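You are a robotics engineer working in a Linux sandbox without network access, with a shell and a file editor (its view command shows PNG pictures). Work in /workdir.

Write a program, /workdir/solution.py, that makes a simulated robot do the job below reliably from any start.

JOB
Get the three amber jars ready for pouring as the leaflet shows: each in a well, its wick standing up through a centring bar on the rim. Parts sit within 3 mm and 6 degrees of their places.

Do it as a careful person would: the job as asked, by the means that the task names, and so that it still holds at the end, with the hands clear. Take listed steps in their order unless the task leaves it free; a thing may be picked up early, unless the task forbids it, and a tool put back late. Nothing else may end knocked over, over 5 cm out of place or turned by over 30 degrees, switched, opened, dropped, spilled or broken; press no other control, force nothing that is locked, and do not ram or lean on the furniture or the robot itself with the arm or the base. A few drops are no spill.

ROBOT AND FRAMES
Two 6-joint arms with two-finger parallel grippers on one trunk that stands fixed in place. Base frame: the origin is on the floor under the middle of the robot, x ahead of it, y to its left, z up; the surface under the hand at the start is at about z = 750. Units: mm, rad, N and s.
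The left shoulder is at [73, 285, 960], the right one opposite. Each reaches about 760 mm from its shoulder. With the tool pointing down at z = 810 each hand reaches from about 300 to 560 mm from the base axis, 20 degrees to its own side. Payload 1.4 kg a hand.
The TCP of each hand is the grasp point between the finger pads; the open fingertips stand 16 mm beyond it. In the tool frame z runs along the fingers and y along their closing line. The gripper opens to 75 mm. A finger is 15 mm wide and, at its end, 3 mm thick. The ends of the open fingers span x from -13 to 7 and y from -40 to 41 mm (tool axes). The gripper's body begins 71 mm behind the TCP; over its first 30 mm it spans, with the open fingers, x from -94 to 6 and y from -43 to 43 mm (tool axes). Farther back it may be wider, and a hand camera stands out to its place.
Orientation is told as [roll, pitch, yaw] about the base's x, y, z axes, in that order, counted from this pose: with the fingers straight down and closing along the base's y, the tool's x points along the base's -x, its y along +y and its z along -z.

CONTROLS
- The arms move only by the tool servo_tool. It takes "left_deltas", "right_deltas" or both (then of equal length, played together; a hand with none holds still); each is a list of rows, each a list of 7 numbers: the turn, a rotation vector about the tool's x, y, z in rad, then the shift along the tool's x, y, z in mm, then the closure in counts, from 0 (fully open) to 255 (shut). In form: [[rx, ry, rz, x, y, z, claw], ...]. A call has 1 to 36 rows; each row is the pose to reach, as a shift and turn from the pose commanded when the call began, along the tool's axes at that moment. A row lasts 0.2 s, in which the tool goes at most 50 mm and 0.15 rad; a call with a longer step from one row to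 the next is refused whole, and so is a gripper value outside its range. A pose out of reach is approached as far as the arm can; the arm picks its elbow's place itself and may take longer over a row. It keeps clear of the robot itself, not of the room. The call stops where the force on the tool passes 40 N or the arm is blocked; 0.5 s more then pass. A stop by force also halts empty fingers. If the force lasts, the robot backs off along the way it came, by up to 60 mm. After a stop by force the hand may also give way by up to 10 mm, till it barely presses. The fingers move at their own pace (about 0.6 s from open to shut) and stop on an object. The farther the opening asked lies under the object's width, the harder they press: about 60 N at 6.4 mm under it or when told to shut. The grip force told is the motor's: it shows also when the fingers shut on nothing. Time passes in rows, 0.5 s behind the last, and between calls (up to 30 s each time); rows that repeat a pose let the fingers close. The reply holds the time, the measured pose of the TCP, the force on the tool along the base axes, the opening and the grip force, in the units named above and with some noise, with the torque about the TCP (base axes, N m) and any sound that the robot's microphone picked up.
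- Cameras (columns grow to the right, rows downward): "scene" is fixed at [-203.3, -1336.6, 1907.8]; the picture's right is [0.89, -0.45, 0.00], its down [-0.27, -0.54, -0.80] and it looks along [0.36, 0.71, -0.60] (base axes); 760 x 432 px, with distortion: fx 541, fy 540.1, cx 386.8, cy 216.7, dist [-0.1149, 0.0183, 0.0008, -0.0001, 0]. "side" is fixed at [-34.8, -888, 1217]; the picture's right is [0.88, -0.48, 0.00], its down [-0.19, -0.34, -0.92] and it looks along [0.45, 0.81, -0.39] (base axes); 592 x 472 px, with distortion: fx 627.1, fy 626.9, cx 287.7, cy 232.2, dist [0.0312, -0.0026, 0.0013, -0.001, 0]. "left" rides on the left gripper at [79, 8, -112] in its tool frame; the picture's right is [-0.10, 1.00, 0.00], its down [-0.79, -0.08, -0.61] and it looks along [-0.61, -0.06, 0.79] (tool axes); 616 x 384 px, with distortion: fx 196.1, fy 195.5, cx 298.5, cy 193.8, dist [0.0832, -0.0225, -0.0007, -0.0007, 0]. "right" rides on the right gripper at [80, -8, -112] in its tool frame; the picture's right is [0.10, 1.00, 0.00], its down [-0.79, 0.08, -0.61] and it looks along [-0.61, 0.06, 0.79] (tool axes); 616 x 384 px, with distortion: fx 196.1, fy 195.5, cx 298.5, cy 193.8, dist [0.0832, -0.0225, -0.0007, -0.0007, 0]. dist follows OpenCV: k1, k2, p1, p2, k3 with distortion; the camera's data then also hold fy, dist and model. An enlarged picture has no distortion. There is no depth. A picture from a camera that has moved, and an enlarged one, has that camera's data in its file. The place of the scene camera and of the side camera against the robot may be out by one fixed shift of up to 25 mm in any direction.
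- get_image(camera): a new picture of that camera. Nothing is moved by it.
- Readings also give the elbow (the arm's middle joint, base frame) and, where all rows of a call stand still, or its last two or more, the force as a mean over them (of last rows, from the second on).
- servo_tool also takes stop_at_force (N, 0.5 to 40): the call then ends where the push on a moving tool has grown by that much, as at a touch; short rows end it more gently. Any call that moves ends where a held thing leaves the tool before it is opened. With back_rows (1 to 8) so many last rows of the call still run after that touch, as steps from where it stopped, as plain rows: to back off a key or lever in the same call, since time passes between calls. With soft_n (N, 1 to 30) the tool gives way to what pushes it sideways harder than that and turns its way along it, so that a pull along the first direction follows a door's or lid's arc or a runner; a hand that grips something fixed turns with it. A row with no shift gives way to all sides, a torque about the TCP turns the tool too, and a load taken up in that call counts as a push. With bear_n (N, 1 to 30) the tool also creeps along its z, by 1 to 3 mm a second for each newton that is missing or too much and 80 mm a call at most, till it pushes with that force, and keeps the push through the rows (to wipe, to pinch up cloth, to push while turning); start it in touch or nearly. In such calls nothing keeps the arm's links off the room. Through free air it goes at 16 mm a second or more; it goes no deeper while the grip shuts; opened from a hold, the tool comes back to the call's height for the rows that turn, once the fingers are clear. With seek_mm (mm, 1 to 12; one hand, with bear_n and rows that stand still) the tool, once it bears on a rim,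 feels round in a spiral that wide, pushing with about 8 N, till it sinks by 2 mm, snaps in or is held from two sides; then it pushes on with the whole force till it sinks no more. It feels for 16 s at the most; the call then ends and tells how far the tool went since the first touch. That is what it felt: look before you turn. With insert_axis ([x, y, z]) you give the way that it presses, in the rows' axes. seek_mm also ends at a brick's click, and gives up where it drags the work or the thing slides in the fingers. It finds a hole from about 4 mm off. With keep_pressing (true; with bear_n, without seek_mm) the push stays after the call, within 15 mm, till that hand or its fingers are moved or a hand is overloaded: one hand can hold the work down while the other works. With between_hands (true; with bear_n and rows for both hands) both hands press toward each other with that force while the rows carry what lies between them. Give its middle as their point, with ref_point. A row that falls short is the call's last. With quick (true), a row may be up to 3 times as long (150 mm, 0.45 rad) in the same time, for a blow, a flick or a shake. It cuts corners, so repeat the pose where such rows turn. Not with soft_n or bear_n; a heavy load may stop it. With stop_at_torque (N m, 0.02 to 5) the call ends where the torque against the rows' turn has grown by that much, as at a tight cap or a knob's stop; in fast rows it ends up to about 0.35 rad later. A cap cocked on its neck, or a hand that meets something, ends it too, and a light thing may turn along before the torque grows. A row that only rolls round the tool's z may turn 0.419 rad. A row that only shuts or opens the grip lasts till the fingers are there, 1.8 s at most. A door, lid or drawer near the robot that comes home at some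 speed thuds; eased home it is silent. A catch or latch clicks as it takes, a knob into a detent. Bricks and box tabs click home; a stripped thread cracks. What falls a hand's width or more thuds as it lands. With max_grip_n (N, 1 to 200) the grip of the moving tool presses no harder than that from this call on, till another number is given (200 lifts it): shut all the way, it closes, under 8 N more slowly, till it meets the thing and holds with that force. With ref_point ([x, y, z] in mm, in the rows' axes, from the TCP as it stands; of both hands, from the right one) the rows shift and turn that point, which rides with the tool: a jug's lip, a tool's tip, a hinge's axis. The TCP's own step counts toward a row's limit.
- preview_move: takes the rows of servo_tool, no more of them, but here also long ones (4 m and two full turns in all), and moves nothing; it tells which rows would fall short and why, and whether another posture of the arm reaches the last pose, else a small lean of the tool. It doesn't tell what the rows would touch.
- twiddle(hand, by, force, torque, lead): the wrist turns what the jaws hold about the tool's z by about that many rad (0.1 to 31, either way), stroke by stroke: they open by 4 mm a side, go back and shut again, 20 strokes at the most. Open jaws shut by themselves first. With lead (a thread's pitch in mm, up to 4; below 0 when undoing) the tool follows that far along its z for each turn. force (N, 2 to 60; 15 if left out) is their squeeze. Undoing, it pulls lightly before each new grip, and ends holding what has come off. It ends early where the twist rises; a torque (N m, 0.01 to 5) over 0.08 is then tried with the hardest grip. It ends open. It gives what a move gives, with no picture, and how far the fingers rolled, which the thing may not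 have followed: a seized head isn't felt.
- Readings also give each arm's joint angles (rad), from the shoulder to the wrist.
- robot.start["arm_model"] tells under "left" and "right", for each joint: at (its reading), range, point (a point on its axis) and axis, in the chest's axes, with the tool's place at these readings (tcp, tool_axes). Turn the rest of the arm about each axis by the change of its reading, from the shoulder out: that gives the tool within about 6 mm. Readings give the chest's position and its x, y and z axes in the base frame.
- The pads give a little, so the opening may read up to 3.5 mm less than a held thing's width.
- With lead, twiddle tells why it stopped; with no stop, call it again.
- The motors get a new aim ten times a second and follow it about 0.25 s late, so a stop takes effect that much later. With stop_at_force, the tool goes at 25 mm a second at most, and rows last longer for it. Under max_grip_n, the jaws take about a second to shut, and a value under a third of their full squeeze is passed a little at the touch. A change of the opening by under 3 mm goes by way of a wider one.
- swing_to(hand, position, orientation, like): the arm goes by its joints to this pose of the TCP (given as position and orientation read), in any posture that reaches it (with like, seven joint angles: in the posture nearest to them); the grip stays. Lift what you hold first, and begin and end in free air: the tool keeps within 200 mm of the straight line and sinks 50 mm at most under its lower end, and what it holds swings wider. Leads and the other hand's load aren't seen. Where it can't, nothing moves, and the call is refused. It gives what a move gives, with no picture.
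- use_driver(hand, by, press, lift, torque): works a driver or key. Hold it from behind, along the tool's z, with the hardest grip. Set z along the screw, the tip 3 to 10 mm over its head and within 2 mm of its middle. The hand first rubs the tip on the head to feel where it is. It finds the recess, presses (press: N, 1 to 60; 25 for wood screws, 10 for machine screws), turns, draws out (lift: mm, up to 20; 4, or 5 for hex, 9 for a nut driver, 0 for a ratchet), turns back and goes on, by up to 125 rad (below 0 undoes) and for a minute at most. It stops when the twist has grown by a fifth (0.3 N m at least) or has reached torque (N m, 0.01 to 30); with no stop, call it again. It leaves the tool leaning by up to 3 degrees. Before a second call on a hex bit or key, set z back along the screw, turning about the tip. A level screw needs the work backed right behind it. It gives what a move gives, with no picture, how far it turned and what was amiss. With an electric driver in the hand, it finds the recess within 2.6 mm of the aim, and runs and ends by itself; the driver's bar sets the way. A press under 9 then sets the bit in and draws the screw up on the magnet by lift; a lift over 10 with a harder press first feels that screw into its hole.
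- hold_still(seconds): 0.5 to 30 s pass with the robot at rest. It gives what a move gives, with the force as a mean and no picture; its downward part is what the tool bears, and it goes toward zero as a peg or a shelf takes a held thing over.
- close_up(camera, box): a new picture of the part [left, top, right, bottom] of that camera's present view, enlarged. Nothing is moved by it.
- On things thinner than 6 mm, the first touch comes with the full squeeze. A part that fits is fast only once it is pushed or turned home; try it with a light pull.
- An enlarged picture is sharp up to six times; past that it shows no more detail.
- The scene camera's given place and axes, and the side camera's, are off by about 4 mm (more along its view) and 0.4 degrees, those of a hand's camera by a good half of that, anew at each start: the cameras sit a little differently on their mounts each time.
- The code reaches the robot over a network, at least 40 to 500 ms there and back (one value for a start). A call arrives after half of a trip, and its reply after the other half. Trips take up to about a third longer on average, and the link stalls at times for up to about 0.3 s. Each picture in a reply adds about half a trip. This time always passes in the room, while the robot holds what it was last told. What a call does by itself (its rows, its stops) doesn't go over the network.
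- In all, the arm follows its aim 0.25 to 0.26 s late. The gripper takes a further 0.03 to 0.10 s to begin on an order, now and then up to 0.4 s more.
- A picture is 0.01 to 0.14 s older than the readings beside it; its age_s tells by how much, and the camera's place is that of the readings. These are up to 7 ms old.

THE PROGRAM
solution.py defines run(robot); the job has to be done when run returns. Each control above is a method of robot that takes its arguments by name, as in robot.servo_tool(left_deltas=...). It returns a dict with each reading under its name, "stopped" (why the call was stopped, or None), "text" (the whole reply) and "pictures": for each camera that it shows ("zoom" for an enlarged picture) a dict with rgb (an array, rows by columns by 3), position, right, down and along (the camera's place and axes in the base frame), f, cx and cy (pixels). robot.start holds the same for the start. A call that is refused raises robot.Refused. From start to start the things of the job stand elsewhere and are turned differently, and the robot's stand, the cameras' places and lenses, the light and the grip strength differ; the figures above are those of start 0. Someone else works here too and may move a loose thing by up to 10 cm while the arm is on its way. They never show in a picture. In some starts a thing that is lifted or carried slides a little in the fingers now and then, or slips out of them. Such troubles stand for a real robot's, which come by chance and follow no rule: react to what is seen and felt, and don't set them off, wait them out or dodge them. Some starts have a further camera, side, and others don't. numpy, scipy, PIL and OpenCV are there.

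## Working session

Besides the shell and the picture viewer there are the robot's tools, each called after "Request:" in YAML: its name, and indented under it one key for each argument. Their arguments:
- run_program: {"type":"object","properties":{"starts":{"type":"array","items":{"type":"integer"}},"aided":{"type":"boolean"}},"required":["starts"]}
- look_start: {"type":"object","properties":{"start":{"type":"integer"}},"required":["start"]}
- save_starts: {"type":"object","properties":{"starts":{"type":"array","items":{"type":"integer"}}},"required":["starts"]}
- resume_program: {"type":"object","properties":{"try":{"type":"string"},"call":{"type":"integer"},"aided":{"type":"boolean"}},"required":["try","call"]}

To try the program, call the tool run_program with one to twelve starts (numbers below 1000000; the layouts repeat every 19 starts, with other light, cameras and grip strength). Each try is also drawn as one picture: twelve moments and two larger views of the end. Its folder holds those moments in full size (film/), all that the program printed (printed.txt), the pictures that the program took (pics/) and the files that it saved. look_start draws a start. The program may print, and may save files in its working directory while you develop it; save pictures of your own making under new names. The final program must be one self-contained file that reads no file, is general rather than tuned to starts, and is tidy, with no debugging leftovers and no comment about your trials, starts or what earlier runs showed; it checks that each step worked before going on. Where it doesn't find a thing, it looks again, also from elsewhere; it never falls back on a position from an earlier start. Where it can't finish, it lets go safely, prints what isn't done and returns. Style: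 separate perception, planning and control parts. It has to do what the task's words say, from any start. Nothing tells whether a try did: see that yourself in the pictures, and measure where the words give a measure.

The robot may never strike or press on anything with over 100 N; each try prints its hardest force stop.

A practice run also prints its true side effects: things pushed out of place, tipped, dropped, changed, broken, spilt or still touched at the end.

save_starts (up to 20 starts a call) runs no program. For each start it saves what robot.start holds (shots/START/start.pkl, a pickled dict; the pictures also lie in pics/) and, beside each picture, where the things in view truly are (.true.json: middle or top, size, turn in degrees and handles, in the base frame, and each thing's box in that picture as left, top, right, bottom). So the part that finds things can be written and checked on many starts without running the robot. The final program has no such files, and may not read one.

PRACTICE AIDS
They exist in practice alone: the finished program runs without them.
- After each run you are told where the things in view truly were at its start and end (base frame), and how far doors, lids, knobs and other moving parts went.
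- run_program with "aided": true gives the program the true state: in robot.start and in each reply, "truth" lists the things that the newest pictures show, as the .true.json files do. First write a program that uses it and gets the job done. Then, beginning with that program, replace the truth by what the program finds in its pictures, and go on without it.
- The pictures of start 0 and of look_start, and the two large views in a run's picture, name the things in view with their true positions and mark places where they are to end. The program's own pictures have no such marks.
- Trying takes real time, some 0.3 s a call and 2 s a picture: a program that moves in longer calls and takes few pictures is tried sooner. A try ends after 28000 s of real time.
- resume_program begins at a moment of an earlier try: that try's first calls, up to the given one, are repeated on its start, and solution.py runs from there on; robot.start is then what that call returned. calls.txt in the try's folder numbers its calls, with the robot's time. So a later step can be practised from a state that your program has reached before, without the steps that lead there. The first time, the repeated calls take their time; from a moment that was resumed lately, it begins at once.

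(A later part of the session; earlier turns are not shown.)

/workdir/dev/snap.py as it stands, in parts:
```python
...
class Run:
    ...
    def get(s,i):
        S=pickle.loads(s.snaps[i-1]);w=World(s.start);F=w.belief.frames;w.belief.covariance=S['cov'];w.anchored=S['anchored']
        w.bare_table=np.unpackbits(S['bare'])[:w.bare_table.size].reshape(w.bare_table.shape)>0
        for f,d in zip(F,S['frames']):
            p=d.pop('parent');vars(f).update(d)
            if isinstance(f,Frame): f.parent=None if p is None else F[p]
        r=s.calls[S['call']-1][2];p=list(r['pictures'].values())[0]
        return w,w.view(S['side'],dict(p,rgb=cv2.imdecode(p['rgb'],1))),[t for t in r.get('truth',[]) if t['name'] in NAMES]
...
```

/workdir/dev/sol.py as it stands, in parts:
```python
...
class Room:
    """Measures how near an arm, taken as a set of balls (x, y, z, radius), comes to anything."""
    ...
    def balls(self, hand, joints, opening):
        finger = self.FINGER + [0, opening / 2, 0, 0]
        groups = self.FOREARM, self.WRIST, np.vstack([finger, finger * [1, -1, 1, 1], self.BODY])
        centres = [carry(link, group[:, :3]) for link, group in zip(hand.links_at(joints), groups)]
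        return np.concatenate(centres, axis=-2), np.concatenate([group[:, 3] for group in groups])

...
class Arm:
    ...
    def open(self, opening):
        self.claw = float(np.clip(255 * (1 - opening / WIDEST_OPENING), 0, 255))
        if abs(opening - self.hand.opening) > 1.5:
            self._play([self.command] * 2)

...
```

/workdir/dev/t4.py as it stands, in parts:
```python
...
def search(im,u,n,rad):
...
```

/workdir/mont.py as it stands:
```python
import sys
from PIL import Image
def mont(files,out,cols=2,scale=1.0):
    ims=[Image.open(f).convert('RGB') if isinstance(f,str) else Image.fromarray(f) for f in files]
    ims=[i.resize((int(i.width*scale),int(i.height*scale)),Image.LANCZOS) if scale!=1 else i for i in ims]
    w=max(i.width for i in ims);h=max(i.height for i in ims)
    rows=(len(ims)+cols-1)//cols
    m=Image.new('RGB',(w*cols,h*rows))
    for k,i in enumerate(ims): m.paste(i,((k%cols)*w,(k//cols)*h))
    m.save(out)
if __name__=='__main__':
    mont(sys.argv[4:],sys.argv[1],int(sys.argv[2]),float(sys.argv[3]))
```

```bash
cd /workdir && python mont.py /tmp/m.png 3 0.9 runs/014_start0/ov046.jpg runs/014_start1/ov051.jpg runs/014_start2/ov051.jpg runs/014_start5/ov044.jpg runs/014_start7/ov031.jpg runs/014_start11/ov045.jpg; cd dev; python - <<'E'
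from snap import *
np.set_printoptions(precision=2)
r=Run('014_start7');print(r.start['arm_model']['right']['range'])
for k in (74,77,78): c=r.calls[k][2];print({n:v for n,v in c.items() if n.startswith('right') and 'force' not in n and 'torq' not in n})
r=Run('013_start26')
E
grep "PICK bar" ../runs/013_start26/log.txt
```

```text
[[-2.58309, 3.01942], [-1.53589, 2.05949], [0.0, 0.0], [0.03491, 3.05433], [-1.53589, 1.53589], [0.03491, 3.10669], [-2.05949, 2.05949]]
{'right_position': [235.7, -149.1, 820.2], 'right_orientation': [0.038, -0.25, 2.332], 'right_opening': 44.1, 'right_joint angles': [0.717, 0.093, 0.0, 2.391, 0.71, 1.323, -1.625], 'right_elbow': [93.1, -271.0, 1222.9], "right joints allow a turn about the tool's z of": [4.014, -0.349]}
{'right_position': [235.3, -148.7, 801.8], 'right_orientation': [0.038, -0.253, 2.337], 'right_opening': 44.1, 'right_joint angles': [0.717, 0.147, 0.0, 2.423, 0.625, 1.319, -1.63], 'right_elbow': [104.1, -261.0, 1221.0], "right joints allow a turn about the tool's z of": [4.014, -0.349]}
{'right_position': [234.8, -148.6, 797.8], 'right_orientation': [0.038, -0.253, 2.339], 'right_opening': 44.1, 'right_joint angles': [0.719, 0.159, 0.0, 2.429, 0.604, 1.319, -1.63], 'right_elbow': [106.1, -259.0, 1221.0], 'right hand out of reach, approached as far as the arm can': "row 2 (row 2: the arm would meet the robot's body; short by 3.0 mm and 0.0 rad)", "right joints allow a turn about the tool's z of": [4.014, 0.0]}
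175   451 PICK bar1 right (260.3,-272.2,750.2) tilt 0 cost 1.2 lean 5 q [ 0.2  0.2  2.6  0.3  1.5 -0.7] open 44
197   505 PICK bar0 right (526.4,-142.0,749.9) tilt 0 cost 1.1 lean 15 q [ 0.3  1.   1.1  0.9  1.4 -0.9] open 44
221   573 PICK bar2 left (235.2,-136.0,750.1) tilt 0 cost 1.8 lean 10 q [1.2 1.  1.2 0.8 1.6 0.2] open 51
```

View /tmp/m.png

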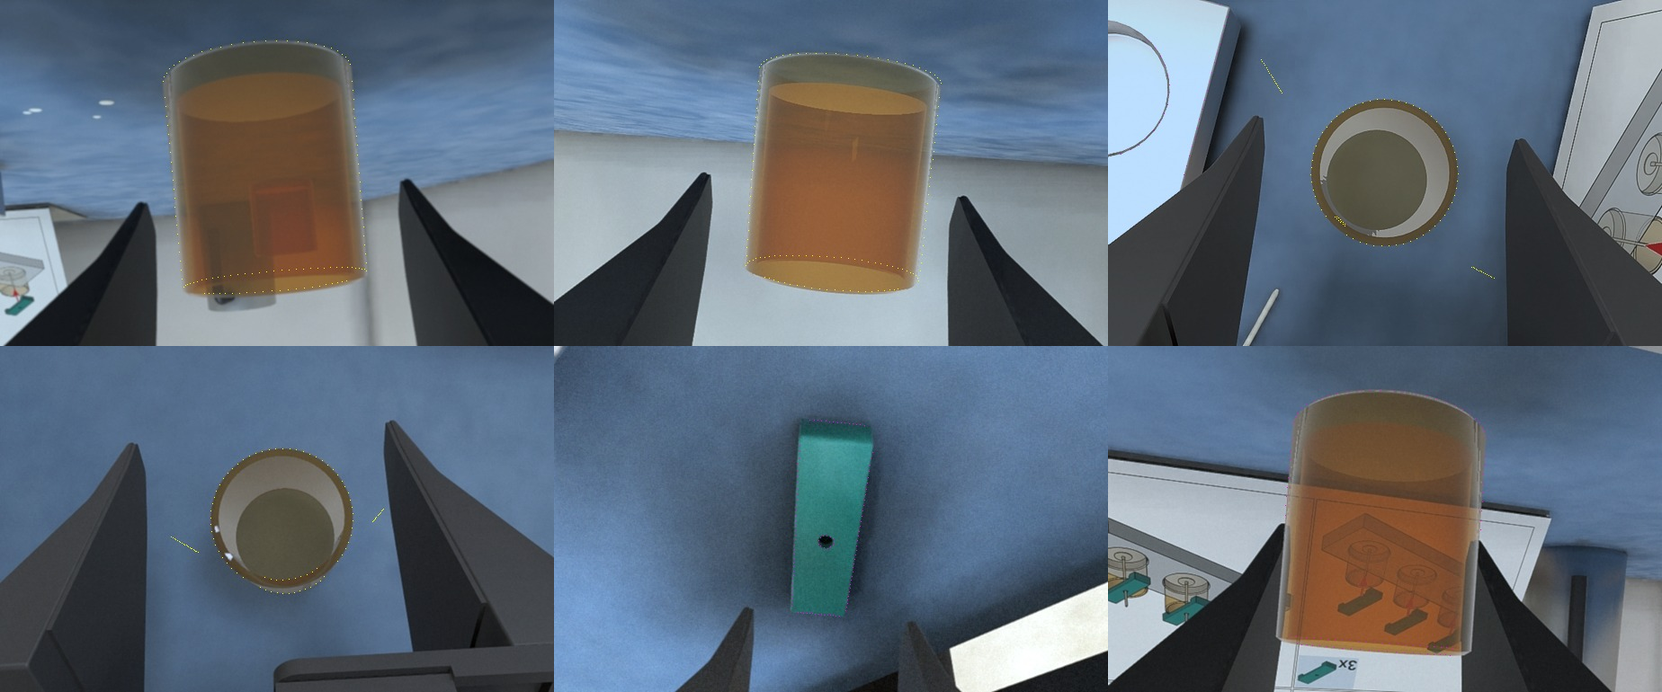

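```bash
cd /workdir/dev; python - <<'E'
from snap import *
r=Run('014_start7');w,v,T=r.get(31);R=Room(w,'right');c,rad=R.balls(R.hand,np.array([0.719, 0.159, 2.429, 0.604, 1.319, -1.63]),44)
for i in np.argsort(np.hypot(c[:,0],c[:,1])-rad)[:5]: print(i,c[i],rad[i])
print([k for k in r.start.keys()])
E
grep -l "robot's body" ../runs/*/printed.txt ../runs/*/log.txt 2>/dev/null; ls ../runs/014_start7/film | head -20; python - <<'E'
import cv2,glob
f=sorted(glob.glob('/workdir/runs/014_start7/film/*'));a=cv2.imread('/workdir/start0/pics/000_scene.png');b=cv2.imread('/workdir/start0/pics/000_side.png')
a=cv2.resize(a[40:300,180:500],None,fx=1.8,fy=1.8,interpolation=cv2.INTER_CUBIC)
import numpy as np
cv2.imwrite('/tmp/m.png',np.hstack([a,b[:a.shape[0]]]))
E
```

```text
18 [ 165.9 -120.6  880.2] 12.0
41 [ 173.4 -128.6  898. ] 20.0
40 [ 196.9 -102.7  897.9] 20.0
32 [211.5 -70.2 880. ] 12.0
39 [220.3 -76.8 897.7] 20.0
['stopped', 'text', 't', 'left_position', 'left_orientation', 'left_contact_force', 'left_wrist_torque', 'left_opening', 'left_grasp_force', 'left_joint angles', 'left_elbow', 'right_position', 'right_orientation', 'right_contact_force', 'right_wrist_torque', 'right_opening', 'right_grasp_force', 'right_joint angles', 'right_elbow', 'chest position', 'chest axes', 'truth', 'pictures', 'arm_model']
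../runs/014_start7/log.txt
00_0s.png
01_19s.png
02_50s.png
03_73s.png
04_98s.png
05_134s.png
06_163s.png
07_203s.png
08_237s.png
09_283s.png
10_343s.png
11_396s.png
```

View /tmp/m.png

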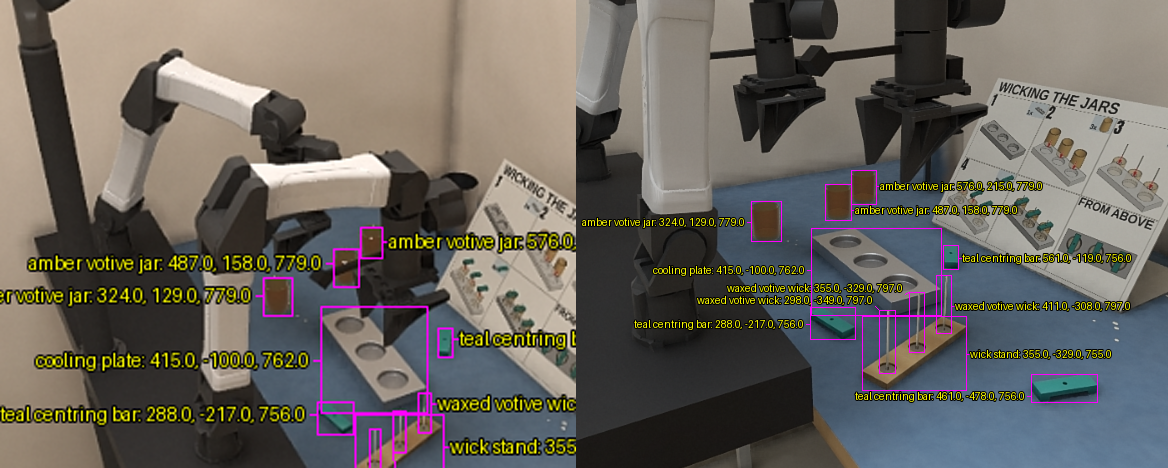

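```bash
cd /workdir/dev; cat > fallen.py <<'E'
from snap import *
import re
def looks(kind):
    """(run name, number of wide picture, true centre) for each look at a fallen thing"""
    out=[]
    for f in sorted(glob.glob('/workdir/runs/014*/log.txt')):
        L=open(f).read().split('\n')
        for i,l in enumerate(L):
            if ' LOOK ' in l and kind in l: out.append((f.split('/')[-2],int(re.search(r'pic(\d+)',L[i+1]).group(1)),np.array(re.findall(r'-?\d+',l.split('[')[1]),float)))
    return out
E
python - <<'E'
from fallen import *
L=looks('wick');print(len(L))
ims=[cv2.imread('/workdir/runs/%s/ov%03d.jpg'%(n,i+1))[42:342,158:458] for n,i,c in L[::2]]
ims=[cv2.resize(a,(270,270),interpolation=cv2.INTER_AREA) for a in ims]
cv2.imwrite('/tmp/m.png',np.vstack([np.hstack(ims[k:k+7]) for k in(0,7,14)]))
E
```

```text
42
```

View /tmp/m.png

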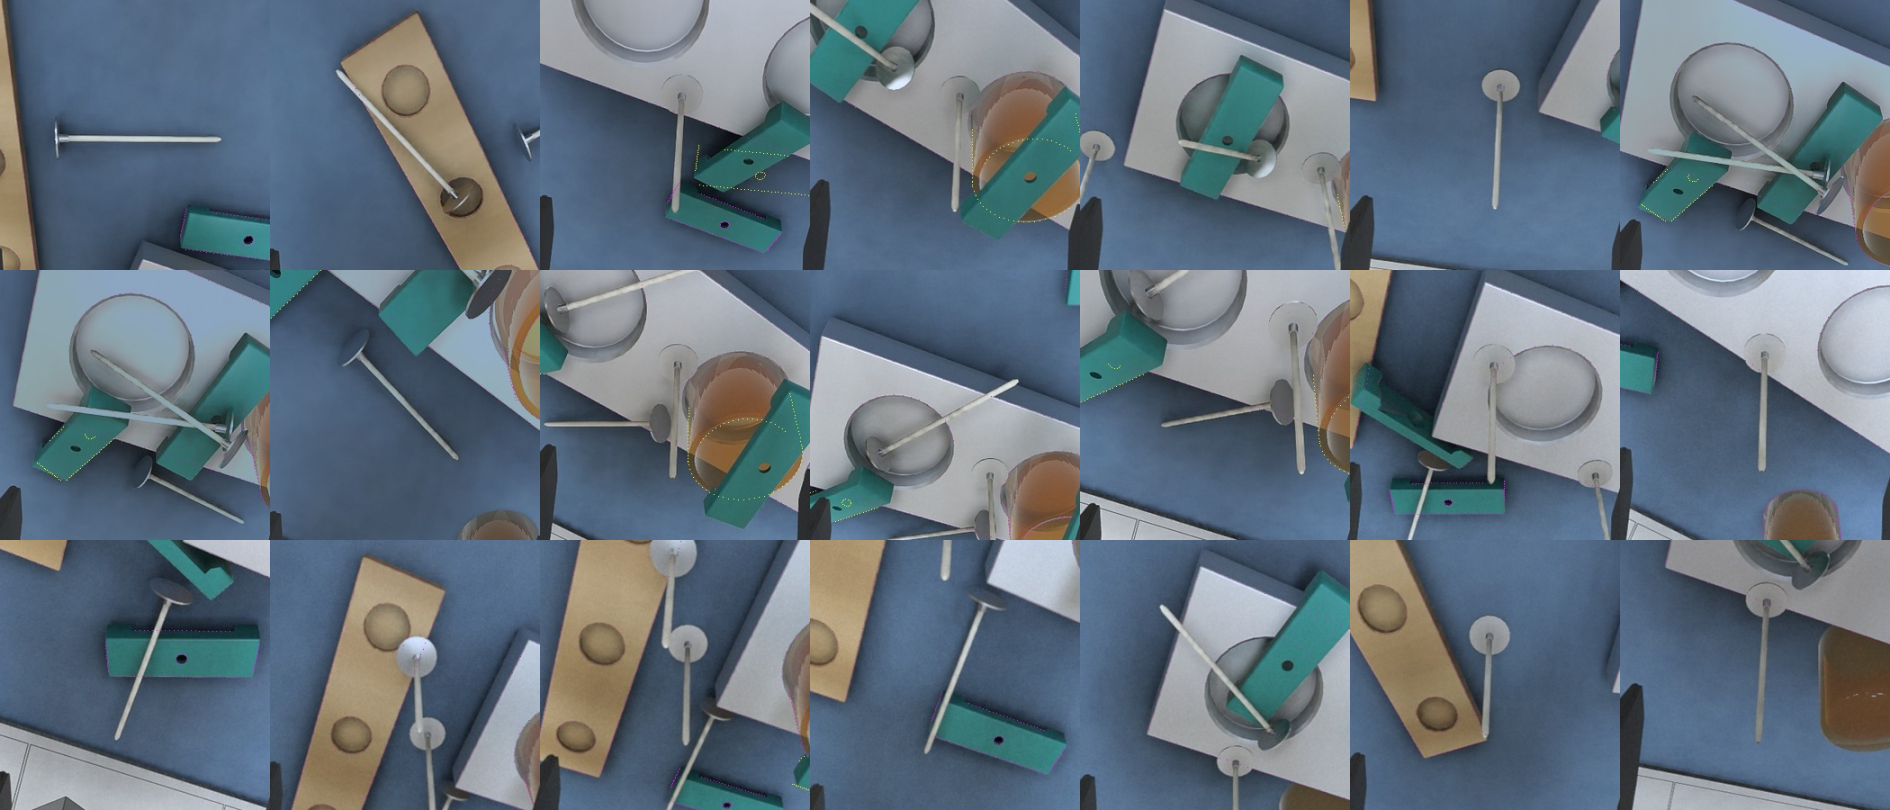

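```bash
cd /workdir/dev; python - <<'E'
from fallen import *
L=[l for l in looks('jar') if l[2][2]<778];B=[l for l in looks('bar') if l[2][2]>757 or (l[0]=='014_start1')];print(len(L),len(B))
ims=[cv2.imread('/workdir/runs/%s/ov%03d.jpg'%(n,i+1))[57:327,173:443] for n,i,c in (L+B[::2])[:21]]
cv2.imwrite('/tmp/m.png',np.vstack([np.hstack(ims[k:k+7]) for k in(0,7,14)]))
E
```

```text
11 24
```

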